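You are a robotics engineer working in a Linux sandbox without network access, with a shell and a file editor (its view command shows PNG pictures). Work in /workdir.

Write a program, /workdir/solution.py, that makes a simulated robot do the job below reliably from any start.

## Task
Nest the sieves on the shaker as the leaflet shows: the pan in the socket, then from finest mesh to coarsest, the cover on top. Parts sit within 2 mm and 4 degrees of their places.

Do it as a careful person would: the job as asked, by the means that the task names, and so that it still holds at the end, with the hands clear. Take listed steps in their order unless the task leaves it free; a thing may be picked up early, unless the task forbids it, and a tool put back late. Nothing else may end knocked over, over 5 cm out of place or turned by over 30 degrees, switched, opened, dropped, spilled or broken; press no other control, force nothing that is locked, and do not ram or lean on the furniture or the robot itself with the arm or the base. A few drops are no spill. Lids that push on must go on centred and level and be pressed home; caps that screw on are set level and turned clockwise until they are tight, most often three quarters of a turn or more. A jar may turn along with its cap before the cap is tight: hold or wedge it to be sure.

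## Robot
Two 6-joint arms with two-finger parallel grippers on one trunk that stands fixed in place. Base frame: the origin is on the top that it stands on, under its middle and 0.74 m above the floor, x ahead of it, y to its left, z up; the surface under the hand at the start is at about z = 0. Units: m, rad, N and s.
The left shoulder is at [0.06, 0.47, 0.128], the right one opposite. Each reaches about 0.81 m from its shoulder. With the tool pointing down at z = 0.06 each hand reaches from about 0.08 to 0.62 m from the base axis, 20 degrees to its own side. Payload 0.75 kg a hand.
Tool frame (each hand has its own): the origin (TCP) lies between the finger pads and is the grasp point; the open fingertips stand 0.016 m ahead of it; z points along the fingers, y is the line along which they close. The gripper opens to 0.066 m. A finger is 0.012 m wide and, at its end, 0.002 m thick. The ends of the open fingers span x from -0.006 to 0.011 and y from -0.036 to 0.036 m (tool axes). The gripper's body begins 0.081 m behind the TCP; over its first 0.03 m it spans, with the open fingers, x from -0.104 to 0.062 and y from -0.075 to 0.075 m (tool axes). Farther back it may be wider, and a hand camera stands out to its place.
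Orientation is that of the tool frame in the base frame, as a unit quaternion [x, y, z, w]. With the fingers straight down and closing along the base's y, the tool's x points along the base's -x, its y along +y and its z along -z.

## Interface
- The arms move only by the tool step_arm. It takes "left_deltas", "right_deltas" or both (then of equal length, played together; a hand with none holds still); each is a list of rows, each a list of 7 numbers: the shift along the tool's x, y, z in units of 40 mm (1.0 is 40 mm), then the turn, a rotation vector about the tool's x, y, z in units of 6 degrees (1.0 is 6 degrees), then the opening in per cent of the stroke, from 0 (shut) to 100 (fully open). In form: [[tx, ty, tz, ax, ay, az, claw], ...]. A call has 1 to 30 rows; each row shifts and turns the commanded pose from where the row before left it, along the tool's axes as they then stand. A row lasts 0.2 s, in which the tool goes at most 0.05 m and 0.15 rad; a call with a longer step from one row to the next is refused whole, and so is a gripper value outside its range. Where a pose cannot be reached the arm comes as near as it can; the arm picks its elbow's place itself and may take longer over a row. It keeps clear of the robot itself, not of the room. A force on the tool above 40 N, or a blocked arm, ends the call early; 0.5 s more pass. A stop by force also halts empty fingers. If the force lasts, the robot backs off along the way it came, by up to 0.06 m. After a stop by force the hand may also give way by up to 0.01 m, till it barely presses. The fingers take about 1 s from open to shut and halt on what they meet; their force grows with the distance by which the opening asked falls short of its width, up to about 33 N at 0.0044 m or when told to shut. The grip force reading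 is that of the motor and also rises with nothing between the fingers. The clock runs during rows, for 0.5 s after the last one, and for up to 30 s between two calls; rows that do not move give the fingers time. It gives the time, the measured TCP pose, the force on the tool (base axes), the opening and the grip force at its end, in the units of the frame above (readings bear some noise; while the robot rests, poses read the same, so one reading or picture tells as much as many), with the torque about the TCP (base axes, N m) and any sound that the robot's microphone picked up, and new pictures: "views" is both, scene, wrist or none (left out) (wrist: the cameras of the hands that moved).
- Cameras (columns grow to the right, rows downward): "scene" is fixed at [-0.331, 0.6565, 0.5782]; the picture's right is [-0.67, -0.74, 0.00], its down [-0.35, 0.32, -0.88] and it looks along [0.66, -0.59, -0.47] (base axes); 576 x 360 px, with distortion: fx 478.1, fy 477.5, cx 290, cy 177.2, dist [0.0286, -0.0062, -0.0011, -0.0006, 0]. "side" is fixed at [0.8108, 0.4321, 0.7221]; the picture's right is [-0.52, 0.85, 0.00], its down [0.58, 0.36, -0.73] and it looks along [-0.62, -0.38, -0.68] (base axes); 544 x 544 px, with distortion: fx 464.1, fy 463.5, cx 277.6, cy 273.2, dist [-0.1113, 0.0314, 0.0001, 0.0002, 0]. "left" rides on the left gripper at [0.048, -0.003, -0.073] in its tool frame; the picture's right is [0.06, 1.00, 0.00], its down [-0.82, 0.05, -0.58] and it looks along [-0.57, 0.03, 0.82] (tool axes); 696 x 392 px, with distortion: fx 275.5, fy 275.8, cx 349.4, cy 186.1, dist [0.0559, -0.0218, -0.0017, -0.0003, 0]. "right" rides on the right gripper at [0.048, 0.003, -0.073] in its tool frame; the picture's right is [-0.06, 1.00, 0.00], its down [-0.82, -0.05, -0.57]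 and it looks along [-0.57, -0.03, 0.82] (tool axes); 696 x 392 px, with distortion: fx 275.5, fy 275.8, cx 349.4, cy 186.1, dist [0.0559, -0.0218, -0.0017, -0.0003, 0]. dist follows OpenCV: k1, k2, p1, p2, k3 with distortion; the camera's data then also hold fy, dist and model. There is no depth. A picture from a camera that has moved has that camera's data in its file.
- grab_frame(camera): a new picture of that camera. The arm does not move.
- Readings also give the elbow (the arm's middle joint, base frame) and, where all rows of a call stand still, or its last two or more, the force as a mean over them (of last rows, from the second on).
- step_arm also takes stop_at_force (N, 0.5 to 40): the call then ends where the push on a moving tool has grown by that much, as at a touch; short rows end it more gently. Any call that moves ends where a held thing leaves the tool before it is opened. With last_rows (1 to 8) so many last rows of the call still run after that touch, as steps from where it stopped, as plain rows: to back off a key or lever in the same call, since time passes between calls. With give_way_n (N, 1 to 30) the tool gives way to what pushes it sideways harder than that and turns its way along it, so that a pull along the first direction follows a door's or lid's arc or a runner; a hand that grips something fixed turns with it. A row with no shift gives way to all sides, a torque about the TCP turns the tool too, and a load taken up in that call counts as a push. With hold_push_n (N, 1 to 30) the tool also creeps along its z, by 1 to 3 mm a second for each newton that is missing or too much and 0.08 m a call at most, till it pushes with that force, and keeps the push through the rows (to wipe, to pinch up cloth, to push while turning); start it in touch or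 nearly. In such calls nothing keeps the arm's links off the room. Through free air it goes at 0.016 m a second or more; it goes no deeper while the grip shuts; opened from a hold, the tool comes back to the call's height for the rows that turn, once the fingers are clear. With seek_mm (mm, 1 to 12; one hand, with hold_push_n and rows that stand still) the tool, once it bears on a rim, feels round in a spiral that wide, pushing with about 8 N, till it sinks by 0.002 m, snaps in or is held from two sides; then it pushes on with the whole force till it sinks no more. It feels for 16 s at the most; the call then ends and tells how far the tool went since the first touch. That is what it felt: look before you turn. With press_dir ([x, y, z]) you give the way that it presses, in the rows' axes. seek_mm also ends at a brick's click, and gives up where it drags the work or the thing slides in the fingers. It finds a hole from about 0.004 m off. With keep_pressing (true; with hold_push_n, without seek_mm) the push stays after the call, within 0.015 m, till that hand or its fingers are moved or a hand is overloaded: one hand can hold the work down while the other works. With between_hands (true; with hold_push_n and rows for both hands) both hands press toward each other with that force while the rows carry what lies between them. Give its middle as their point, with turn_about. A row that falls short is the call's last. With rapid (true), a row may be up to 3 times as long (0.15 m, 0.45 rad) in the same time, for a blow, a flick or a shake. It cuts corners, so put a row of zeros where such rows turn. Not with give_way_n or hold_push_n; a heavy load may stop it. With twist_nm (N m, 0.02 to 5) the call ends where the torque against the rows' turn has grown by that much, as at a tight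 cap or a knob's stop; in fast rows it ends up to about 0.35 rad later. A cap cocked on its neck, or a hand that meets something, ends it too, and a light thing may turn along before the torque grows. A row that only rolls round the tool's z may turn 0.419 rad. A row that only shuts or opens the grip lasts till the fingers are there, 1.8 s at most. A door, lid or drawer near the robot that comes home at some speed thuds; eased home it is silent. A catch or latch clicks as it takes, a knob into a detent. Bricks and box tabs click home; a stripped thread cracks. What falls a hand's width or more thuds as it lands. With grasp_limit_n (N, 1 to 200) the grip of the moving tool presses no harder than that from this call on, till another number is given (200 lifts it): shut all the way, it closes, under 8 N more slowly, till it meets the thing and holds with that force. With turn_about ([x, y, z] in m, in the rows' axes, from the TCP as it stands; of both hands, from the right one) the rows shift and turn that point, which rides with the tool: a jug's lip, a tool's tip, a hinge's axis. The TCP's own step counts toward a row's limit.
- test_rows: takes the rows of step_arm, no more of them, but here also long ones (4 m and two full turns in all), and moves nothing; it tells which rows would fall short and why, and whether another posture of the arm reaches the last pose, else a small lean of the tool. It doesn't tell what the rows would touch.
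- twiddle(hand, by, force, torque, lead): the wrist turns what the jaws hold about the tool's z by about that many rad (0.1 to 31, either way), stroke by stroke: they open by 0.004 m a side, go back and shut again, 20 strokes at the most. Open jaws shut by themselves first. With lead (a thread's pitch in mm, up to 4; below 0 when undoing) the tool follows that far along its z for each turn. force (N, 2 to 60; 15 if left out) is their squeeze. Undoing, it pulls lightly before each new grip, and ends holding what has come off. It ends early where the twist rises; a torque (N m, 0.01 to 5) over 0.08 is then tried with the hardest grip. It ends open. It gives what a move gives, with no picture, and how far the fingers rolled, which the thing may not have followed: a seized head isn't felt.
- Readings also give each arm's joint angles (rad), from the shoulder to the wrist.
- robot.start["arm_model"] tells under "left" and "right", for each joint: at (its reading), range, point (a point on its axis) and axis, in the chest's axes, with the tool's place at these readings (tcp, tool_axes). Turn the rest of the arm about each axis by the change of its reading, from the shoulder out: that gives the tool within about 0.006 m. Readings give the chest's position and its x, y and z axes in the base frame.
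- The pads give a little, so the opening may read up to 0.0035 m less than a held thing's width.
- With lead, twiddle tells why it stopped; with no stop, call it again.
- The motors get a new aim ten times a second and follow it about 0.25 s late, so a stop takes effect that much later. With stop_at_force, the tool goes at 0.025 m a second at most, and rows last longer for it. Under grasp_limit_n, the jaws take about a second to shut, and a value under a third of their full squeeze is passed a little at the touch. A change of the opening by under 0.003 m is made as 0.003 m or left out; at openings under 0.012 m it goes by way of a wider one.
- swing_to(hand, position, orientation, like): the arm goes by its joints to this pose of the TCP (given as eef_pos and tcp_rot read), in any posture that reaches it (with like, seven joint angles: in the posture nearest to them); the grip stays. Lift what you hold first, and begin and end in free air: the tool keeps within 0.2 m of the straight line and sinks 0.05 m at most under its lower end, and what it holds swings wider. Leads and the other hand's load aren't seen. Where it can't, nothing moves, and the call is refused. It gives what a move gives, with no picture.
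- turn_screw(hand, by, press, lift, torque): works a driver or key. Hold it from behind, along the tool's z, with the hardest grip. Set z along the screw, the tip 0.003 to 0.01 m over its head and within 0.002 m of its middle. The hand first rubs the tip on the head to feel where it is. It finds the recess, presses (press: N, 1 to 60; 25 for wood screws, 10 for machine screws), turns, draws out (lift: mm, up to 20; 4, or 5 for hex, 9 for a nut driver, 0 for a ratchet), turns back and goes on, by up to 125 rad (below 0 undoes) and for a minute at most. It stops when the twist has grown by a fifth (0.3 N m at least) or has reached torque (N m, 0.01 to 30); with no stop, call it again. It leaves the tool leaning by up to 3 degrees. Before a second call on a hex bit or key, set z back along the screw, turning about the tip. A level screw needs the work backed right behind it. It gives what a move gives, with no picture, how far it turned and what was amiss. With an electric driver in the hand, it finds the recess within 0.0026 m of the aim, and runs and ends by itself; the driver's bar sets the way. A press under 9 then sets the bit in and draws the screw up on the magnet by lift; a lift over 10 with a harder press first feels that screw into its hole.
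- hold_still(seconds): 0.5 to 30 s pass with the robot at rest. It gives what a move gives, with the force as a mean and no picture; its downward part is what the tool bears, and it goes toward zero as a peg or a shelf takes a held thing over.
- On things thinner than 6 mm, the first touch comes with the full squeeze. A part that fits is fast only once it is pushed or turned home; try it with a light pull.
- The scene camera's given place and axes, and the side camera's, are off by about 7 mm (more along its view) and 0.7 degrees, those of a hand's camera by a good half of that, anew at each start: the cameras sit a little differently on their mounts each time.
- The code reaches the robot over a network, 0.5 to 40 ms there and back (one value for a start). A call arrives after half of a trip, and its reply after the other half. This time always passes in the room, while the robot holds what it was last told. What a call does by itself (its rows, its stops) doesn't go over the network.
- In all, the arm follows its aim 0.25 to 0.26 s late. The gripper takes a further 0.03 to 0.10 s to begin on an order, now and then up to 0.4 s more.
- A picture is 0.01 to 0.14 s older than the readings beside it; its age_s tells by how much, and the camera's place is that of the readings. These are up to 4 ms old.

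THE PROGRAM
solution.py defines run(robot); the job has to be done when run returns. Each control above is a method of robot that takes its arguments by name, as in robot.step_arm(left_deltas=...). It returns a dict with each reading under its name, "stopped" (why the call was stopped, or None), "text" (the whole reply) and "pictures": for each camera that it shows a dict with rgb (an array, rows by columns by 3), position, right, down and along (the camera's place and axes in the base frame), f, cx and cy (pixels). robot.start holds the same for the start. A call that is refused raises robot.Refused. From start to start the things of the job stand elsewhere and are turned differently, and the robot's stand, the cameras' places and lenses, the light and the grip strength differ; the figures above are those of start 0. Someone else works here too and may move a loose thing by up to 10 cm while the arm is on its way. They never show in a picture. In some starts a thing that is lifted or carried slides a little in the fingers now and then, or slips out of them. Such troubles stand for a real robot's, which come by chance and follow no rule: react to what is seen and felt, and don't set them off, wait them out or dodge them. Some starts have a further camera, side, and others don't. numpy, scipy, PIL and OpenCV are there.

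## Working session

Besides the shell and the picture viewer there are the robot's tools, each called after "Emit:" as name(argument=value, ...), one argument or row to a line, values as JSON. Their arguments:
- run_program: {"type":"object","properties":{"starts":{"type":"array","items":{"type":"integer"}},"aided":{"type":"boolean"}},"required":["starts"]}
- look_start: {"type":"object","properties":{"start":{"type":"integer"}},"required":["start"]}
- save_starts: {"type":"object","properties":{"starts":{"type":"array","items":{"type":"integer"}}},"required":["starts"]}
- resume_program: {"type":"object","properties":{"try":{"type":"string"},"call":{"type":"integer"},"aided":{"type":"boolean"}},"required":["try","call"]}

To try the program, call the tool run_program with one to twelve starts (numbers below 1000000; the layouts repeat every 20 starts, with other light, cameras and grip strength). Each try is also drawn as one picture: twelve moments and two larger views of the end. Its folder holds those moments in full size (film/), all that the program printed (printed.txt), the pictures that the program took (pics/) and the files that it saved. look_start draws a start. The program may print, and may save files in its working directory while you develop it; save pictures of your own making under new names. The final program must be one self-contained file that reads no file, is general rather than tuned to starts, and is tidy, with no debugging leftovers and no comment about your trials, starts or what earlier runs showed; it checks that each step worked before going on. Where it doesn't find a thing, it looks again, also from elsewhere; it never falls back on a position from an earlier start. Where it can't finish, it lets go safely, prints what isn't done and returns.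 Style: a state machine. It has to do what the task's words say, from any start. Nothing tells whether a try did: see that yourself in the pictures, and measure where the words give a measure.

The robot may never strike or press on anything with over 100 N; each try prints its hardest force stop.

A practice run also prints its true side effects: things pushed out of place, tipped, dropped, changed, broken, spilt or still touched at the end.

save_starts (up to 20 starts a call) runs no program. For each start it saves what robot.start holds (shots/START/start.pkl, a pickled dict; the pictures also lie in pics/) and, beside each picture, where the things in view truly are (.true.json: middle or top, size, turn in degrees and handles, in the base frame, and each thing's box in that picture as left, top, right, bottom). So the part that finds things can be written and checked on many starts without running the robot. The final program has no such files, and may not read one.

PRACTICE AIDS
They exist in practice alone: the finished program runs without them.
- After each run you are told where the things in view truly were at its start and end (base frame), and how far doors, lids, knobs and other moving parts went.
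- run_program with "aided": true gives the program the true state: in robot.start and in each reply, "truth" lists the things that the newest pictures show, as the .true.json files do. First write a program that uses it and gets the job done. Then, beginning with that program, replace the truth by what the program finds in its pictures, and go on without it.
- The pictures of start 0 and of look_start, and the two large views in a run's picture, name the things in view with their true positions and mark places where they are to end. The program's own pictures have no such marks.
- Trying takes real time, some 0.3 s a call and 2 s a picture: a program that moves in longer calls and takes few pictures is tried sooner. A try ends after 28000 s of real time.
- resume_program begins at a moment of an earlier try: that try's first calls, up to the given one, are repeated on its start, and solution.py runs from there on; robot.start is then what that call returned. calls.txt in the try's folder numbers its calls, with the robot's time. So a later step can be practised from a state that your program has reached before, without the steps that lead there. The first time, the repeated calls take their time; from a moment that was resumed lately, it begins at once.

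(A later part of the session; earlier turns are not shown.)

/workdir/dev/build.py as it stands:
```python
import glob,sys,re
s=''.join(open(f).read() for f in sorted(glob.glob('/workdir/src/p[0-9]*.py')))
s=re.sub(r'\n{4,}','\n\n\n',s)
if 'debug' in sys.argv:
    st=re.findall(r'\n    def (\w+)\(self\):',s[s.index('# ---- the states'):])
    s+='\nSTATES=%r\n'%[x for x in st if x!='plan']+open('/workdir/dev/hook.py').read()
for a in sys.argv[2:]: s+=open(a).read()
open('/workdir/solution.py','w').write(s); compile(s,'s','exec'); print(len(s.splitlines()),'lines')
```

```bash
cd /workdir && python3 dev/build.py && wc -l solution.py && diff solution.py tmp/solution_v7.py && echo same && sed -n 1,200p solution.py
```

```text
1609 lines
1609 solution.py
same
"""Nests the pan, the seven test sieves and the cover on the sieve shaker.

The hand cameras find each part by fitting its circular edges, and tell the sieves apart by their colours. The same
sightings calibrate the arms. A part is held from the side, centred over the rim below it by sight and lowered by the
joints' readings. After each part the nest is measured from two sides, and straightened if it leans. `Job` is the state
machine that runs all this, and that looks for parts that were moved, have slipped or have fallen over.
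"""
from collections import Counter
from contextlib import suppress
from dataclasses import dataclass, replace
from itertools import combinations_with_replacement

import cv2
import numpy as np
from scipy.optimize import lsq_linear
from scipy.spatial.transform import Rotation

MM = 0.001
DEG = np.pi / 180
UP = np.array([0.0, 0.0, 1.0])


# ---------------------------------------------------------------- geometry

def norm(v):
    return np.linalg.norm(v, axis=-1)


def unit(v):
    return v / np.maximum(norm(v), 1e-12)[..., None]


def turn(vector):
    """The rotation matrix of a rotation vector."""
    angle = norm(vector)
    if angle < 1e-12:
        return np.eye(3)
    x, y, z = np.asarray(vector) / angle
    cross = np.array([[0, -z, y], [z, 0, -x], [-y, x, 0]])
    return np.eye(3) + np.sin(angle) * cross + (1 - np.cos(angle)) * cross @ cross


def rotvec(matrix):
    return Rotation.from_matrix(matrix).as_rotvec()


def swing(a, b):
    """The rotation vector of the shortest turn from unit vector a to b."""
    axis = np.cross(a, b)
    return unit(axis) * np.arctan2(norm(axis), a @ b)


def tilt(axis):
    """The angle between an axis and the vertical."""
    return np.arctan2(norm(axis[:2]), axis[2])


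def pointing(heading, lean):
    """The tool's axes when it points down, leaning forward along a heading."""
    return turn(UP * heading) @ turn([0, -lean, 0]) @ np.diag([-1.0, 1.0, -1.0])


@dataclass(frozen=True)
class Pose:
    """Where a round part is: the middle of its upper face, and its axis."""
    top: np.ndarray
    axis: np.ndarray

    def out_of(self, origin, axes):
        return Pose(origin + axes @ self.top, axes @ self.axis)

    def into(self, origin, axes):
        return Pose(axes.T @ (self.top - origin), axes.T @ self.axis)

    def raised(self, height):
        return Pose(self.top + height * self.axis, self.axis)

    @property
    def fallen(self):
        return tilt(self.axis) > 35 * DEG

    @property
    def approach(self):
        """The direction from which a hand comes for it."""
        return UP if self.fallen else self.axis


# ---------------------------------------------------------------- the parts

@dataclass(frozen=True)
class Shape:
    """A turned part, in mm; heights count from its upper face."""
    edges: tuple    # radius, height, weight, shade on the near side and on the far side (1: brighter inside)
    walls: tuple    # radius, lower end, upper end
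    solids: tuple   # inner radius, outer radius, lower end, upper end


SIEVE = Shape(edges=((29, 0, 1, 1, 0), (27, 0, 0.6, 0, -1), (22.4, -22.4, 0.6, 1, 1), (29, -24, 0.8, 0, 0)),
              walls=((29, -24, 0),),
              solids=((27, 29, -24, 0),))
PAN = Shape(edges=((29, 0, 1, 1, 1), (27, 0, 0.6, -1, -1), (26, -29.2, 0.4, 0, 0), (29, -30.3, 0.5, 0, 0)),
            walls=((29, -30.3, 0),),
            solids=((27, 29, -30.3, 0),))
COVER = Shape(edges=((29, 0, 1, 1, 0), (8, 17, 0.8, 1, 0), (9, 0, 1, -1, -1)),
              walls=((9, 0, 16),),
              solids=((0, 29, -3, 0), (0, 9, 0, 16)))
SOCKET = Shape(edges=((36, 0, 1, 1, 0), (31, 0, 1, -1, -1), (29.5, -1.6, 0.5, 1, -1), (36, -12, 0.8, -1, -1),
                      (54.8, -12, 0.8, 1, -1)),
               walls=(),
               solids=((29.5, 36, -12, -1.6), (31, 36, -1.6, 0)))

# On its side or upside down: a sieve with its skirt, and the pan.
FALLEN_SIEVE = Shape(edges=((29, 0, 1, 0, 0), (27, 0, 0.5, 0, 0), (22.4, -22.4, 0.6, 0, 0), (29, -24, 0.7, 0, 0),
                            (22.3, -24.2, 0.6, 0, 0), (24.2, -31, 0.7, 0, 0), (22.4, -31, 0.8, 0, 0)),
                     walls=((29, -24, 0), (25.4, -29, -24)),
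                     solids=((27, 29, -24, 0), (22.4, 24.2, -31, -24), (0, 27, -24, -22.4)))
FALLEN_PAN = Shape(edges=((29, 0, 1, 0, 0), (27, 0, 0.6, 0, 0), (26, -29.2, 0.4, 0, 0), (29, -31, 1, 0, 0)),
                   walls=((29, -31, 0),),
                   solids=((27, 29, -31, 0), (0, 27, -31, -29.2)))

# Seen from the side: the socket with the nest in it, a sieve in the nest, and the cover on it.
FOOT = Shape(edges=((36, 0, 1, 1, 0), (36, -12, 0.8, -1, -1), (54.8, -12, 1, 1, -1)),
             walls=(),
             solids=((0, 36, -12, 0), (0, 29.5, 0, 190)))
BAND = Shape(edges=((29, 0, 1, 0, 0), (29, -24, 1, 0, 0)), walls=((29, -24, 0),), solids=((0, 29, -60, 30),))
KNOB = Shape(edges=((9, 0, 0.3, 0, 0),), walls=((9, 1, 8), (9, 8, 15), (29, -3, 0)), solids=((0, 9, -3, 30),))

# The edges of one open finger in the tool frame (mm): back of the pad, tip, outer flank.
FINGER_EDGES = (((-1.4, 33, 15), (-10.5, 33, -40), 16),
                ((-0.5, 33, 16), (7.5, 33, 16), 6),
                ((10.1, 35, 13), (20.5, 48, -30), 16))
FINGER_OUTLINE = ((-13, 33, -55), (-1.3, 33, 16), (9.4, 34, 16), (20.5, 48, -30), (26, 62, -45), (28, 75, -55))
FULL_OPENING = 66 * MM


def hidden(solids, points, eye):
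    """Which points the solids hide from the eye, all in the part's own frame (mm)."""
    ray = eye - points
    rise = np.where(np.abs(ray[..., 2]) < 1e-6, 1e-6, ray[..., 2])
    a = np.maximum(ray[..., 0] ** 2 + ray[..., 1] ** 2, 1e-9)
    b = points[..., 0] * ray[..., 0] + points[..., 1] * ray[..., 1]
    c = points[..., 0] ** 2 + points[..., 1] ** 2
    result = np.zeros(a.shape, bool)
    for inner, outer, low, high in solids:
        ends = (low + 0.1 - points[..., 2]) / rise, (high - 0.1 - points[..., 2]) / rise
        first, last = np.maximum(np.minimum(*ends), 0), np.minimum(np.maximum(*ends), 1)
        nearest = np.clip(-b / a, first, last)
        least, most = (a * nearest + 2 * b) * nearest + c, np.maximum(
            (a * first + 2 * b) * first, (a * last + 2 * b) * last) + c
        result |= (last > first) & (least < (outer - 0.05) ** 2) & (most > (inner + 0.05) ** 2)
    return result


def local_frames(tops, axes, eye):
    """For each pose a frame (rows x, y, z) whose x points to the eye's side, and the eye in it."""
    offset = eye - tops
    height = (offset * axes).sum(-1, keepdims=True)
    toward = unit(offset - height * axes + 1e-9 * np.cross(axes, [0.6, 0.8, 0.0]))
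    frames = np.stack([toward, np.cross(axes, toward), axes], -2)
    return frames, np.einsum("...ij,...j->...i", frames, offset) / MM


def outline(shape, tops, axes, eye, count):
    """Points along a shape's edges at many poses: place, direction, weight (0 if hidden), shade."""
    frames, eyes = local_frames(tops, axes, eye)
    points, along, weight, shade = [], [], [], []
    for radius, height, worth, near, far in shape.edges:
        angle = np.linspace(0, 2 * np.pi, int(count * min(1, radius / 16)), endpoint=False) + 0.03
        ring = np.stack([np.cos(angle), np.sin(angle), 0 * angle], -1)
        points.append(np.broadcast_to(radius * ring + height * UP, (len(tops),) + ring.shape))
        along.append(np.cross(UP, ring))
        # Seen edge-on, a circle's two halves fall on one line, which bears out little.
        roundness = np.abs(eyes[:, 2:] - height) / norm(eyes)[:, None]
        weight.append(np.repeat(worth * np.clip(roundness / 0.2, 0.35, 1), len(ring), 1))
        shade.append(np.where(ring[:, 0] * eyes[:, :1] > radius, near, far))
    for radius, low, high in shape.walls:
        heights = np.linspace(low, high, count // 8 + 2)[1:-1]
        cosine = np.minimum(radius / np.maximum(eyes[:, :1], 1e-6), 1)
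        for side in (-1, 1):
            points.append(np.stack(np.broadcast_arrays(
                radius * cosine, side * radius * np.sqrt(1 - cosine ** 2), heights), -1))
            along.append(np.tile(UP, (len(heights), 1)))
            weight.append(np.repeat(cosine < 0.9, len(heights), 1))
            shade.append(np.zeros((len(tops), len(heights))))
    points = np.concatenate(points, 1)
    weight = np.concatenate(weight, 1) * ~hidden(shape.solids, points, eyes[:, None])
    return tops[:, None] + MM * points @ frames, np.concatenate(along) @ frames, weight, np.concatenate(shade, 1)


# ---------------------------------------------------------------- pictures

BLEED = 0.32    # px by which a blurred edge at full contrast shifts toward its dark side


def sample(image, pixels, how=cv2.INTER_LINEAR):
    grid = np.ascontiguousarray(pixels, np.float32).reshape(len(pixels), -1, 2)
    values = cv2.remap(image, grid, None, how, borderMode=cv2.BORDER_REPLICATE)
    return values.reshape(pixels.shape[:-1] + image.shape[2:])
```

Emit:
run_program(
  starts=[112,113,114,115,116,117,118,119,120,121,122,123],
)

```text
start 112: the program ran to its end; ended at 665 s after 563 calls; force stops 0; side effects: none; picture: runs/029_start112/film.png
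truly, at the start (base frame, m): sieve shaker middle [0.286, -0.041, 0.042], turned 7.0 degrees; receiver pan middle [0.215, -0.34, 0.026], turned 50.0 degrees; purple test sieve middle [0.366, 0.203, 0.022], turned 72.0 degrees; blue test sieve middle [0.367, -0.19, 0.026], turned -67.0 degrees; green test sieve middle [0.269, 0.311, 0.026], turned -169.0 degrees; yellow test sieve middle [0.238, -0.226, 0.026], turned 105.0 degrees; orange test sieve middle [0.3, 0.122, 0.026], turned -94.0 degrees; red test sieve middle [0.164, 0.288, 0.022], turned -133.0 degrees; black test sieve middle [0.322, -0.312, 0.026], turned -93.0 degrees; sieve cover middle [0.267, 0.214, 0.024], turned -164.0 degrees; wide sieve board middle [0.264, 0.213, 0.005], turned -94.0 degrees; short sieve board middle [0.28, -0.25, 0.005], turned -90.0 degrees; sieve nest leaflet middle [0.557, 0.26, 0.133], turned -88.0 degrees
truly, at the end (base frame, m): sieve shaker middle [0.286, -0.041, 0.042], turned 7.0 degrees; receiver pan middle [0.286, -0.041, 0.088], turned 73.0 degrees; purple test sieve middle [0.287, -0.041, 0.112], turned 45.0 degrees; blue test sieve middle [0.286, -0.04, 0.136], turned -45.0 degrees; green test sieve middle [0.286, -0.041, 0.16], turned -178.0 degrees; yellow test sieve middle [0.287, -0.041, 0.184], turned 156.0 degrees; orange test sieve middle [0.286, -0.042, 0.208], turned -76.0 degrees; red test sieve middle [0.286, -0.041, 0.232], turned -60.0 degrees; black test sieve middle [0.286, -0.041, 0.256], turned -43.0 degrees; sieve cover middle [0.287, -0.04, 0.278], turned -149.0 degrees; short sieve board middle [0.28, -0.25, 0.005], turned -90.0 degrees; wide sieve board middle [0.264, 0.213, 0.005], turned -94.0 degrees; sieve nest leaflet middle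 [0.557, 0.26, 0.133], turned -88.0 degrees

start 113: the program ran to its end; ended at 675 s after 577 calls; force stops 0; side effects: none; picture: runs/029_start113/film.png
truly, at the start (base frame, m): sieve shaker middle [0.279, -0.044, 0.042], turned 89.0 degrees; receiver pan middle [0.182, -0.335, 0.023], turned -56.0 degrees; purple test sieve middle [0.391, 0.153, 0.021], turned -17.0 degrees; blue test sieve middle [0.386, -0.248, 0.024], turned -130.0 degrees; green test sieve middle [0.232, 0.309, 0.026], turned -87.0 degrees; yellow test sieve middle [0.29, -0.211, 0.026], turned -14.0 degrees; orange test sieve middle [0.351, 0.323, 0.026], turned 162.0 degrees; red test sieve middle [0.27, 0.221, 0.026], turned -169.0 degrees; black test sieve middle [0.365, -0.352, 0.022], turned -105.0 degrees; sieve cover middle [0.3, 0.136, 0.024], turned 0.0 degrees; wide sieve board middle [0.279, 0.223, 0.005], turned -87.0 degrees; short sieve board middle [0.288, -0.256, 0.005], turned -95.0 degrees; sieve nest leaflet middle [0.561, 0.246, 0.133], turned -89.0 degrees
truly, at the end (base frame, m): sieve shaker middle [0.279, -0.044, 0.042], turned 89.0 degrees; receiver pan middle [0.279, -0.044, 0.088], turned -162.0 degrees; purple test sieve middle [0.279, -0.045, 0.112], turned -50.0 degrees; blue test sieve middle [0.279, -0.045, 0.136], turned -94.0 degrees; green test sieve middle [0.279, -0.044, 0.16], turned -132.0 degrees; yellow test sieve middle [0.279, -0.044, 0.184], turned 41.0 degrees; orange test sieve middle [0.279, -0.044, 0.208], turned 152.0 degrees; red test sieve middle [0.279, -0.044, 0.232], turned -157.0 degrees; black test sieve middle [0.28, -0.044, 0.256], turned -41.0 degrees; sieve cover middle [0.28, -0.044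, 0.278], turned 16.0 degrees; short sieve board middle [0.286, -0.256, 0.005], turned -95.0 degrees; wide sieve board middle [0.279, 0.223, 0.005], turned -87.0 degrees; sieve nest leaflet middle [0.561, 0.246, 0.133], turned -89.0 degrees

start 114: the program ran to its end; ended at 761 s after 629 calls; force stops 0; side effects: none; picture: runs/029_start114/film.png
truly, at the start (base frame, m): sieve shaker middle [0.35, -0.09, 0.042], turned -90.0 degrees; receiver pan middle [0.253, -0.323, 0.026], turned -146.0 degrees; purple test sieve middle [0.397, 0.271, 0.026], turned 118.0 degrees; blue test sieve middle [0.369, -0.224, 0.026], turned 56.0 degrees; green test sieve middle [0.222, 0.241, 0.021], turned -24.0 degrees; yellow test sieve middle [0.237, -0.215, 0.022], turned 26.0 degrees; orange test sieve middle [0.373, 0.072, 0.026], turned -90.0 degrees; red test sieve middle [0.362, 0.178, 0.026], turned 100.0 degrees; black test sieve middle [0.422, -0.376, 0.023], turned 45.0 degrees; sieve cover middle [0.287, 0.072, 0.024], turned -90.0 degrees; wide sieve board middle [0.33, 0.16, 0.005], turned -90.0 degrees; short sieve board middle [0.33, -0.3, 0.005], turned -90.0 degrees; sieve nest leaflet middle [0.605, 0.214, 0.133], turned -92.0 degrees
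truly, at the end (base frame, m): sieve shaker middle [0.35, -0.09, 0.042], turned -90.0 degrees; receiver pan middle [0.35, -0.09, 0.088], turned -136.0 degrees; purple test sieve middle [0.35, -0.09, 0.112], turned 115.0 degrees; blue test sieve middle [0.35, -0.09, 0.136], turned 33.0 degrees; green test sieve middle [0.35, -0.089, 0.16], turned -61.0 degrees; yellow test sieve middle [0.35, -0.09, 0.184], turned -24.0 degrees; orange test sieve middle [0.349, -0.09, 0.208], turned -136.0 degrees; red test sieve middle [0.35, -0.09, 0.232], turned 45.0 degrees; black test sieve middle [0.35, -0.09, 0.256], turned 82.0 degrees; sieve cover middle [0.35, -0.091, 0.278], turned -63.0 degrees; short sieve board middle [0.326, -0.3, 0.005], turned -91.0 degrees; wide sieve board middle [0.33, 0.16, 0.005], turned -90.0 degrees; sieve nest leaflet middle [0.605, 0.214, 0.133], turned -92.0 degrees
A move ended early: stopped in row 8 (left hand): the held thing left the tool; the commanded pose is now the measured one
The red part has left the fingers.

start 115: the program ran to its end; ended at 609 s after 512 calls; force stops 0; side effects: none; picture: runs/029_start115/film.png
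truly, at the start (base frame, m): sieve shaker middle [0.335, -0.055, 0.042], turned -90.0 degrees; receiver pan middle [0.271, -0.321, 0.026], turned 168.0 degrees; purple test sieve middle [0.288, 0.206, 0.026], turned -161.0 degrees; blue test sieve middle [0.326, -0.215, 0.026], turned -18.0 degrees; green test sieve middle [0.321, 0.314, 0.026], turned -25.0 degrees; yellow test sieve middle [0.231, -0.185, 0.023], turned 113.0 degrees; orange test sieve middle [0.373, 0.122, 0.026], turned -90.0 degrees; red test sieve middle [0.404, 0.318, 0.026], turned -179.0 degrees; black test sieve middle [0.369, -0.327, 0.026], turned -73.0 degrees; sieve cover middle [0.287, 0.122, 0.024], turned -90.0 degrees; wide sieve board middle [0.33, 0.21, 0.005], turned -90.0 degrees; short sieve board middle [0.33, -0.25, 0.005], turned -90.0 degrees; sieve nest leaflet middle [0.593, 0.203, 0.133], turned -92.0 degrees
truly, at the end (base frame, m): sieve shaker middle [0.335, -0.055, 0.042], turned -90.0 degrees; receiver pan middle [0.335, -0.055, 0.088], turned -170.0 degrees; purple test sieve middle [0.335, -0.056, 0.112], turned -145.0 degrees; blue test sieve middle [0.335, -0.055, 0.136], turned -5.0 degrees; green test sieve middle [0.335, -0.055, 0.16], turned -86.0 degrees; yellow test sieve middle [0.335, -0.055, 0.184], turned 132.0 degrees; orange test sieve middle [0.335, -0.056, 0.208], turned -135.0 degrees; red test sieve middle [0.335, -0.056, 0.232], turned 172.0 degrees; black test sieve middle [0.335, -0.056, 0.256], turned -12.0 degrees; sieve cover middle [0.335, -0.056, 0.278], turned -69.0 degrees; short sieve board middle [0.33, -0.25, 0.005], turned -90.0 degrees; wide sieve board middle [0.33, 0.21, 0.005], turned -90.0 degrees; sieve nest leaflet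 middle [0.593, 0.203, 0.133], turned -92.0 degrees

start 116: the program ran to its end; ended at 686 s after 567 calls; force stops 0; side effects: none; picture: runs/029_start116/film.png
truly, at the start (base frame, m): sieve shaker middle [0.236, -0.05, 0.042], turned -172.0 degrees; receiver pan middle [0.101, -0.291, 0.026], turned -84.0 degrees; purple test sieve middle [0.288, 0.254, 0.021], turned 71.0 degrees; blue test sieve middle [0.278, -0.192, 0.024], turned 42.0 degrees; green test sieve middle [0.137, 0.298, 0.026], turned -90.0 degrees; yellow test sieve middle [0.137, -0.205, 0.026], turned -90.0 degrees; orange test sieve middle [0.288, 0.117, 0.021], turned -60.0 degrees; red test sieve middle [0.137, 0.21, 0.026], turned -90.0 degrees; black test sieve middle [0.264, -0.323, 0.026], turned -124.0 degrees; sieve cover middle [0.137, 0.122, 0.024], turned -90.0 degrees; sieve nest leaflet middle [0.445, 0.191, 0.133], turned -91.0 degrees; wide sieve board middle [0.18, 0.21, 0.005], turned -90.0 degrees; short sieve board middle [0.18, -0.25, 0.005], turned -90.0 degrees
truly, at the end (base frame, m): sieve shaker middle [0.236, -0.05, 0.042], turned -172.0 degrees; receiver pan middle [0.236, -0.05, 0.088], turned -5.0 degrees; purple test sieve middle [0.236, -0.05, 0.112], turned 32.0 degrees; blue test sieve middle [0.236, -0.05, 0.136], turned 46.0 degrees; green test sieve middle [0.236, -0.05, 0.16], turned -175.0 degrees; yellow test sieve middle [0.237, -0.05, 0.184], turned -97.0 degrees; orange test sieve middle [0.236, -0.05, 0.208], turned -84.0 degrees; red test sieve middle [0.236, -0.05, 0.232], turned -58.0 degrees; black test sieve middle [0.237, -0.051, 0.256], turned -94.0 degrees; sieve cover middle [0.236, -0.051, 0.278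], turned -104.0 degrees; short sieve board middle [0.18, -0.25, 0.005], turned -90.0 degrees; wide sieve board middle [0.18, 0.21, 0.005], turned -90.0 degrees; sieve nest leaflet middle [0.445, 0.191, 0.133], turned -91.0 degrees

start 117: the program ran to its end; ended at 961 s after 568 calls; force stops 0; side effects: none; picture: runs/029_start117/film.png
truly, at the start (base frame, m): sieve shaker middle [0.28, -0.082, 0.042], turned -97.0 degrees; receiver pan middle [0.274, -0.406, 0.023], turned 76.0 degrees; purple test sieve middle [0.431, 0.187, 0.023], turned -44.0 degrees; blue test sieve middle [0.37, -0.254, 0.026], turned -91.0 degrees; green test sieve middle [0.221, 0.265, 0.021], turned -146.0 degrees; yellow test sieve middle [0.241, -0.229, 0.026], turned 118.0 degrees; orange test sieve middle [0.41, 0.08, 0.026], turned -66.0 degrees; red test sieve middle [0.322, 0.264, 0.026], turned -134.0 degrees; black test sieve middle [0.409, -0.359, 0.026], turned -45.0 degrees; sieve cover middle [0.292, 0.124, 0.024], turned -127.0 degrees; wide sieve board middle [0.331, 0.164, 0.005], turned -91.0 degrees; sieve nest leaflet middle [0.584, 0.19, 0.133], turned -89.0 degrees; short sieve board middle [0.327, -0.299, 0.005], turned -91.0 degrees
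truly, at the end (base frame, m): sieve shaker middle [0.28, -0.082, 0.042], turned -97.0 degrees; receiver pan middle [0.28, -0.081, 0.088], turned 107.0 degrees; purple test sieve middle [0.281, -0.081, 0.112], turned -84.0 degrees; blue test sieve middle [0.281, -0.082, 0.136], turned -65.0 degrees; green test sieve middle [0.281, -0.081, 0.16], turned 169.0 degrees; yellow test sieve middle [0.281, -0.081, 0.184], turned 125.0 degrees; orange test sieve middle [0.28, -0.082, 0.208], turned -55.0 degrees; red test sieve middle [0.28, -0.082, 0.232], turned -135.0 degrees; black test sieve middle [0.28, -0.081, 0.256], turned -2.0 degrees; sieve cover middle [0.28, -0.081, 0.278], turned -109.0 degrees; short sieve board middle [0.327, -0.299, 0.005], turned -91.0 degrees; wide sieve board middle [0.331, 0.164, 0.005], turned -91.0 degrees; sieve nest leaflet middle [0.584, 0.19, 0.133], turned -89.0 degrees

start 118: the program ran to its end; ended at 664 s after 558 calls; force stops 0; side effects: none; picture: runs/029_start118/film.png
truly, at the start (base frame, m): sieve shaker middle [0.246, -0.021, 0.042], turned -2.0 degrees; receiver pan middle [0.25, -0.357, 0.024], turned 164.0 degrees; purple test sieve middle [0.323, 0.21, 0.026], turned -90.0 degrees; blue test sieve middle [0.365, -0.188, 0.026], turned 15.0 degrees; green test sieve middle [0.317, 0.292, 0.026], turned -69.0 degrees; yellow test sieve middle [0.228, -0.206, 0.026], turned 164.0 degrees; orange test sieve middle [0.359, 0.124, 0.026], turned -68.0 degrees; red test sieve middle [0.237, 0.21, 0.026], turned -90.0 degrees; black test sieve middle [0.354, -0.283, 0.026], turned -116.0 degrees; sieve cover middle [0.244, 0.136, 0.024], turned -2.0 degrees; short sieve board middle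 [0.285, -0.252, 0.005], turned -84.0 degrees; wide sieve board middle [0.28, 0.21, 0.005], turned -90.0 degrees; sieve nest leaflet middle [0.52, 0.205, 0.133], turned -91.0 degrees
truly, at the end (base frame, m): sieve shaker middle [0.246, -0.021, 0.042], turned -2.0 degrees; receiver pan middle [0.247, -0.021, 0.088], turned -179.0 degrees; purple test sieve middle [0.247, -0.021, 0.112], turned -115.0 degrees; blue test sieve middle [0.247, -0.021, 0.136], turned 31.0 degrees; green test sieve middle [0.247, -0.021, 0.16], turned -104.0 degrees; yellow test sieve middle [0.246, -0.022, 0.184], turned 173.0 degrees; orange test sieve middle [0.247, -0.021, 0.208], turned -87.0 degrees; red test sieve middle [0.247, -0.021, 0.232], turned -76.0 degrees; black test sieve middle [0.247, -0.021, 0.256], turned -101.0 degrees; sieve cover middle [0.246, -0.021, 0.278], turned 20.0 degrees; short sieve board middle [0.285, -0.252, 0.005], turned -84.0 degrees; wide sieve board middle [0.28, 0.21, 0.005], turned -90.0 degrees; sieve nest leaflet middle [0.52, 0.205, 0.133], turned -91.0 degrees

start 119: the program ran to its end; ended at 669 s after 562 calls; force stops 0; side effects: none; picture: runs/029_start119/film.png
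truly, at the start (base frame, m): sieve shaker middle [0.234, -0.09, 0.042], turned 167.0 degrees; receiver pan middle [0.187, -0.345, 0.026], turned -90.0 degrees; purple test sieve middle [0.32, 0.12, 0.022], turned -112.0 degrees; blue test sieve middle [0.328, -0.243, 0.024], turned 20.0 degrees; green test sieve middle [0.194, 0.259, 0.026], turned -99.0 degrees; yellow test sieve middle [0.187, -0.255, 0.026], turned -90.0 degrees; orange test sieve middle [0.278, 0.241, 0.026], turned -83.0 degrees; red test sieve middle [0.18, 0.172, 0.026], turned -99.0 degrees; black test sieve middle [0.317, -0.388, 0.022], turned 140.0 degrees; sieve cover middle [0.166, 0.086, 0.024], turned -99.0 degrees; sieve nest leaflet middle [0.507, 0.135, 0.133], turned -88.0 degrees; wide sieve board middle [0.223, 0.166, 0.005], turned -99.0 degrees; short sieve board middle [0.23, -0.3, 0.005], turned -90.0 degrees
truly, at the end (base frame, m): sieve shaker middle [0.234, -0.09, 0.042], turned 167.0 degrees; receiver pan middle [0.234, -0.09, 0.088], turned 20.0 degrees; purple test sieve middle [0.235, -0.09, 0.112], turned -133.0 degrees; blue test sieve middle [0.234, -0.09, 0.136], turned 46.0 degrees; green test sieve middle [0.234, -0.089, 0.16], turned -145.0 degrees; yellow test sieve middle [0.234, -0.088, 0.184], turned -84.0 degrees; orange test sieve middle [0.233, -0.089, 0.208], turned -85.0 degrees; red test sieve middle [0.233, -0.09, 0.232], turned -75.0 degrees; black test sieve middle [0.233, -0.089, 0.256], turned -161.0 degrees; sieve cover middle [0.234, -0.089, 0.278], turned -128.0 degrees; short sieve board middle [0.23, -0.3, 0.005], turned -90.0 degrees; wide sieve board middle [0.223, 0.166, 0.005], turned -99.0 degrees; sieve nest leaflet middle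 [0.507, 0.135, 0.133], turned -88.0 degrees

start 120: the program ran to its end; ended at 623 s after 492 calls; force stops 0; side effects: none; picture: runs/029_start120/film.png
truly, at the start (base frame, m): sieve shaker middle [0.289, -0.052, 0.042], turned -93.0 degrees; receiver pan middle [0.192, -0.315, 0.026], turned -58.0 degrees; purple test sieve middle [0.301, 0.202, 0.026], turned 176.0 degrees; blue test sieve middle [0.34, -0.178, 0.026], turned 6.0 degrees; green test sieve middle [0.211, 0.205, 0.026], turned -144.0 degrees; yellow test sieve middle [0.237, -0.205, 0.026], turned -90.0 degrees; orange test sieve middle [0.175, 0.322, 0.022], turned -109.0 degrees; red test sieve middle [0.349, 0.308, 0.026], turned 0.0 degrees; black test sieve middle [0.29, -0.358, 0.022], turned 42.0 degrees; sieve cover middle [0.237, 0.122, 0.024], turned -90.0 degrees; wide sieve board middle [0.28, 0.21, 0.005], turned -90.0 degrees; sieve nest leaflet middle [0.529, 0.206, 0.133], turned -95.0 degrees; short sieve board middle [0.28, -0.25, 0.005], turned -90.0 degrees
truly, at the end (base frame, m): sieve shaker middle [0.289, -0.052, 0.042], turned -93.0 degrees; receiver pan middle [0.289, -0.053, 0.088], turned -45.0 degrees; purple test sieve middle [0.289, -0.053, 0.112], turned 137.0 degrees; blue test sieve middle [0.289, -0.053, 0.136], turned -29.0 degrees; green test sieve middle [0.289, -0.052, 0.16], turned -121.0 degrees; yellow test sieve middle [0.289, -0.052, 0.184], turned -84.0 degrees; orange test sieve middle [0.289, -0.053, 0.208], turned -14.0 degrees; red test sieve middle [0.289, -0.052, 0.232], turned -8.0 degrees; black test sieve middle [0.289, -0.052, 0.256], turned 49.0 degrees; sieve cover middle [0.289, -0.052, 0.278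], turned -64.0 degrees; short sieve board middle [0.28, -0.25, 0.005], turned -90.0 degrees; wide sieve board middle [0.28, 0.21, 0.005], turned -90.0 degrees; sieve nest leaflet middle [0.529, 0.206, 0.133], turned -95.0 degrees

start 121: the program ran to its end; ended at 624 s after 514 calls; force stops 0; side effects: none; picture: runs/029_start121/film.png
truly, at the start (base frame, m): sieve shaker middle [0.301, -0.048, 0.042], turned -86.0 degrees; receiver pan middle [0.246, -0.306, 0.026], turned -81.0 degrees; purple test sieve middle [0.314, 0.205, 0.026], turned -92.0 degrees; blue test sieve middle [0.271, -0.192, 0.026], turned -158.0 degrees; green test sieve middle [0.303, 0.293, 0.026], turned -71.0 degrees; yellow test sieve middle [0.186, -0.221, 0.026], turned -142.0 degrees; orange test sieve middle [0.311, 0.118, 0.026], turned -92.0 degrees; red test sieve middle [0.212, 0.228, 0.026], turned 94.0 degrees; black test sieve middle [0.343, -0.321, 0.026], turned -45.0 degrees; sieve cover middle [0.225, 0.12, 0.024], turned -92.0 degrees; sieve nest leaflet middle [0.527, 0.187, 0.133], turned -94.0 degrees; wide sieve board middle [0.271, 0.207, 0.005], turned -92.0 degrees; short sieve board middle [0.282, -0.255, 0.005], turned -81.0 degrees
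truly, at the end (base frame, m): sieve shaker middle [0.301, -0.048, 0.042], turned -86.0 degrees; receiver pan middle [0.301, -0.048, 0.088], turned -69.0 degrees; purple test sieve middle [0.301, -0.049, 0.112], turned 178.0 degrees; blue test sieve middle [0.301, -0.048, 0.136], turned -151.0 degrees; green test sieve middle [0.301, -0.048, 0.16], turned -71.0 degrees; yellow test sieve middle [0.301, -0.048, 0.184], turned -145.0 degrees; orange test sieve middle [0.301, -0.048, 0.208], turned -132.0 degrees; red test sieve middle [0.301, -0.048, 0.232], turned 116.0 degrees; black test sieve middle [0.301, -0.048, 0.256], turned 8.0 degrees; sieve cover middle [0.3, -0.048, 0.278], turned -62.0 degrees; short sieve board middle [0.282, -0.255, 0.005], turned -81.0 degrees; wide sieve board middle [0.271, 0.207, 0.005], turned -92.0 degrees; sieve nest leaflet middle [0.527, 0.187, 0.133], turned -94.0 degrees

start 122: the program ran to its end; ended at 726 s after 635 calls; force stops 0; side effects: none; picture: runs/029_start122/film.png
truly, at the start (base frame, m): sieve shaker middle [0.286, -0.077, 0.042], turned 5.0 degrees; receiver pan middle [0.287, -0.346, 0.026], turned -103.0 degrees; purple test sieve middle [0.436, 0.181, 0.022], turned -119.0 degrees; blue test sieve middle [0.421, -0.295, 0.026], turned -20.0 degrees; green test sieve middle [0.396, 0.272, 0.026], turned 166.0 degrees; yellow test sieve middle [0.337, -0.276, 0.026], turned 7.0 degrees; orange test sieve middle [0.434, 0.086, 0.022], turned -147.0 degrees; red test sieve middle [0.281, 0.112, 0.026], turned -96.0 degrees; black test sieve middle [0.37, -0.365, 0.026], turned -103.0 degrees; sieve cover middle [0.3, 0.274, 0.024], turned -147.0 degrees; wide sieve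 board middle [0.33, 0.16, 0.005], turned -90.0 degrees; short sieve board middle [0.338, -0.312, 0.005], turned -103.0 degrees; sieve nest leaflet middle [0.609, 0.146, 0.133], turned -88.0 degrees
truly, at the end (base frame, m): sieve shaker middle [0.286, -0.077, 0.042], turned 5.0 degrees; receiver pan middle [0.286, -0.077, 0.088], turned -73.0 degrees; purple test sieve middle [0.287, -0.078, 0.112], turned -162.0 degrees; blue test sieve middle [0.286, -0.077, 0.136], turned 23.0 degrees; green test sieve middle [0.286, -0.077, 0.16], turned 100.0 degrees; yellow test sieve middle [0.286, -0.078, 0.184], turned 32.0 degrees; orange test sieve middle [0.286, -0.078, 0.208], turned 169.0 degrees; red test sieve middle [0.286, -0.078, 0.232], turned -77.0 degrees; black test sieve middle [0.287, -0.078, 0.256], turned -62.0 degrees; sieve cover middle [0.286, -0.078, 0.278], turned -146.0 degrees; short sieve board middle [0.338, -0.312, 0.005], turned -103.0 degrees; wide sieve board middle [0.329, 0.16, 0.005], turned -90.0 degrees

start 123: the program ran to its end; ended at 794 s after 631 calls; force stops 0; side effects: none; picture: runs/029_start123/film.png
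truly, at the start (base frame, m): sieve shaker middle [0.293, -0.103, 0.042], turned -88.0 degrees; receiver pan middle [0.243, -0.387, 0.026], turned -81.0 degrees; purple test sieve middle [0.367, 0.242, 0.026], turned -151.0 degrees; blue test sieve middle [0.32, -0.24, 0.026], turned 171.0 degrees; green test sieve middle [0.174, 0.249, 0.022], turned 114.0 degrees; yellow test sieve middle [0.208, -0.251, 0.026], turned -90.0 degrees; orange test sieve middle [0.364, 0.074, 0.026], turned -115.0 degrees; red test sieve middle [0.237, 0.16, 0.026], turned -90.0 degrees; black test sieve middle [0.334, -0.364, 0.026], turned -166.0 degrees; sieve cover middle [0.255, 0.069, 0.024], turned 149.0 degrees; wide sieve board middle [0.28, 0.16, 0.005], turned -90.0 degrees; sieve nest leaflet middle [0.564, 0.162, 0.133], turned -91.0 degrees; short sieve board middle [0.28, -0.3, 0.005], turned -90.0 degrees
truly, at the end (base frame, m): sieve shaker middle [0.293, -0.103, 0.042], turned -88.0 degrees; receiver pan middle [0.294, -0.104, 0.088], turned -48.0 degrees; purple test sieve middle [0.294, -0.104, 0.112], turned -149.0 degrees; blue test sieve middle [0.294, -0.103, 0.136], turned 146.0 degrees; green test sieve middle [0.294, -0.103, 0.16], turned 43.0 degrees; yellow test sieve middle [0.294, -0.104, 0.184], turned -87.0 degrees; orange test sieve middle [0.294, -0.104, 0.208], turned -109.0 degrees; red test sieve middle [0.294, -0.104, 0.232], turned -68.0 degrees; black test sieve middle [0.295, -0.103, 0.256], turned -132.0 degrees; sieve cover middle [0.296, -0.103, 0.278], turned 173.0 degrees; short sieve board middle [0.28, -0.3, 0.005], turned -90.0 degrees; wide sieve board middle [0.28, 0.16, 0.005], turned -90.0 degrees; sieve nest leaflet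 middle [0.564, 0.162, 0.133], turned -91.0 degrees
A move ended early: stopped in row 8 (left hand): the held thing left the tool; the commanded pose is now the measured one
The purple part has left the fingers.
A move ended early: stopped in row 11 (left hand): the held thing left the tool; the commanded pose is now the measured one
The orange part has left the fingers.
```

```bash
cd /workdir && cat dev/final.py && python3 dev/final.py runs/029_start1* 2>&1 | tail -60
```

```text
# offsets of all levels from the side pictures of a clean run. usage: final.py [all] runs...
import sys,json
args=sys.argv[1:]; __name__='x'
exec(open('/workdir/dev/fits.py').read())
ALL='all' in args
def view(f):
    m=json.load(open(f[:-4]+'.json')); m=m.get('camera',m) if isinstance(m.get('camera'),dict) else m
    return View(dict(m,rgb=cv2.imread(f)[...,::-1]))
def isside(v,f):
    a=v.axes[2]; return abs(a[1])>0.45 and abs(a[2])<0.62 and 0.2<v.eye[2]<0.34
def meas(v,f,top):
    d=np.array([v.axes[2][0],v.axes[2][1],0]); 
    fit=locate(v,FOOT,Guess(Pose(top,UP),8*MM,8*MM,3*DEG))
    foot=refine(v,FOOT,Guess(fit.pose,2*MM,MM,2*DEG),np.zeros(5),(1.4,0.9,0.6,0.6)); out=[]
    for l in range(9):
        place=foot.pose.raised(sum(KINDS[n].rise for n in NEST[:l+1]))
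        p=refine(v,KNOB if l==8 else BAND,Guess(place,2*MM,MM,0.01*DEG),np.zeros(5),(3,2,1.4,0.9,0.6,0.6))
        ac=unit(np.cross(place.axis,place.top-v.eye)); out.append((ac[:2],(p.pose.top-place.top)@ac/MM,min(p.match,foot.match)))
    return out
for run in [a for a in args if a!='all']:
    P=pics(run); top=None
    import re
    V=[(f,view(f)) for f in P]; S=[(f,v) for f,v in V if isside(v,f)]
    print(run,len(S),[os.path.basename(f)[:-4] for f,v in S][-4:])
    pairs=[(S[i],S[i+1]) for i in range(len(S)-1) if S[i][0][-8:]!=S[i+1][0][-8:] and P.index(S[i+1][0])==P.index(S[i][0])+1]
    for pair in (pairs if ALL else pairs[-1:]):
        (f,a),(g,b)=pair
        A=np.array([a.axes[2][:2],-b.axes[2][:2]]).T; t=np.linalg.solve(A,(b.eye-a.eye)[:2]); top=np.r_[a.eye[:2]+t[0]*a.axes[2][:2],0.084]
        top=np.array(SH[run]) if 'SH' in globals() else top
        r=[meas(v,f,top) for f,v in pair]
        print(os.path.basename(f)[:3],' '.join('(%.1f,%.1f)'%tuple(np.linalg.solve(np.array([x[0],y[0]]),[x[1],y[1]])) if min(x[2],y[2])>0.4 else '--' for x,y in zip(*r)))
runs/029_start112 46 ['589_left', '599_left', '605_left', '608_right']
605 (0.4,-0.0) (0.2,0.1) (-0.2,0.3) (-0.2,-0.0) (-0.0,-0.7) (-0.1,-0.8) (-0.3,-0.6) (-0.1,-0.2) (0.2,0.5)
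runs/029_start113 42 ['604_left', '613_left', '619_left', '622_right']
619 (0.2,-0.0) (0.2,-0.2) (0.6,-0.6) (0.1,0.1) (-0.3,0.1) (0.0,-0.1) (0.2,0.1) (0.3,0.1) (0.3,0.0)
runs/029_start114 41 ['657_left', '666_left', '672_left', '675_right']
672 (-0.2,0.4) (0.2,0.2) (0.4,0.2) (0.2,0.4) (-0.4,-0.0) (-0.7,-0.0) (-0.1,0.1) (0.2,-0.1) (-0.3,-0.7)
runs/029_start115 44 ['538_left', '546_left', '552_left', '555_right']
552 (0.1,-0.5) (0.1,-0.6) (-0.0,0.1) (-0.0,0.1) (-0.1,-0.3) (-0.1,-0.6) (0.3,-0.6) (0.3,-0.6) (-0.1,-0.6)
runs/029_start116 45 ['591_left', '603_left', '609_left', '612_right']
609 (0.1,-0.0) (-0.1,-0.2) (-0.3,-0.2) (0.1,-0.0) (0.2,-0.2) (-0.1,-0.1) (-0.3,-0.2) (0.0,-0.7) (-0.2,-1.1)
runs/029_start117 43 ['588_left', '598_left', '604_left', '607_right']
604 (0.0,0.6) (0.3,0.4) (0.4,0.1) (0.5,0.5) (0.4,0.0) (-0.2,-0.5) (-0.4,-0.3) (-0.6,0.1) (-0.9,0.4)
runs/029_start118 46 ['585_left', '593_left', '600_left', '603_right']
600 (0.3,-0.0) (0.3,-0.1) (0.4,0.3) (-0.1,0.1) (-0.1,0.1) (0.2,0.2) (0.3,0.3) (-0.1,-0.1) (-0.5,0.2)
runs/029_start119 49 ['591_left', '597_left', '603_left', '606_right']
603 (0.5,-0.2) (0.6,-0.3) (-0.0,-0.0) (-0.3,0.2) (-0.3,0.7) (-0.9,0.2) (-1.1,-0.1) (-0.4,0.3) (0.1,0.6)
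runs/029_start120 41 ['518_left', '525_left', '531_left', '534_right']
531 (0.0,-0.3) (-0.3,-0.5) (-0.1,-0.4) (-0.2,0.1) (-0.3,-0.3) (-0.4,-0.2) (-0.6,0.0) (-0.4,0.2) (-1.1,-0.3)
runs/029_start121 44 ['542_left', '549_left', '555_left', '558_right']
555 (-0.2,-0.6) (-0.1,-0.6) (-0.2,0.0) (-0.1,0.1) (-0.3,-0.4) (-0.2,-0.5) (-0.5,-0.3) (-0.6,-0.3) (-0.9,-0.5)
runs/029_start122 51 ['665_left', '673_left', '679_left', '682_right']
679 (0.2,-0.1) (0.4,-0.3) (-0.2,0.2) (0.1,-0.1) (-0.3,-0.4) (-0.3,-0.2) (0.1,-0.0) (0.2,-0.3) (-0.4,0.1)
runs/029_start123 43 ['638_left', '641_right', '677_right', '680_left']
677 (0.1,-0.6) (0.1,-0.7) (0.1,-0.0) (0.2,-0.2) (0.3,-0.6) (-0.1,-0.5) (0.2,-0.2) (0.8,-0.0) (1.2,-0.1)
```

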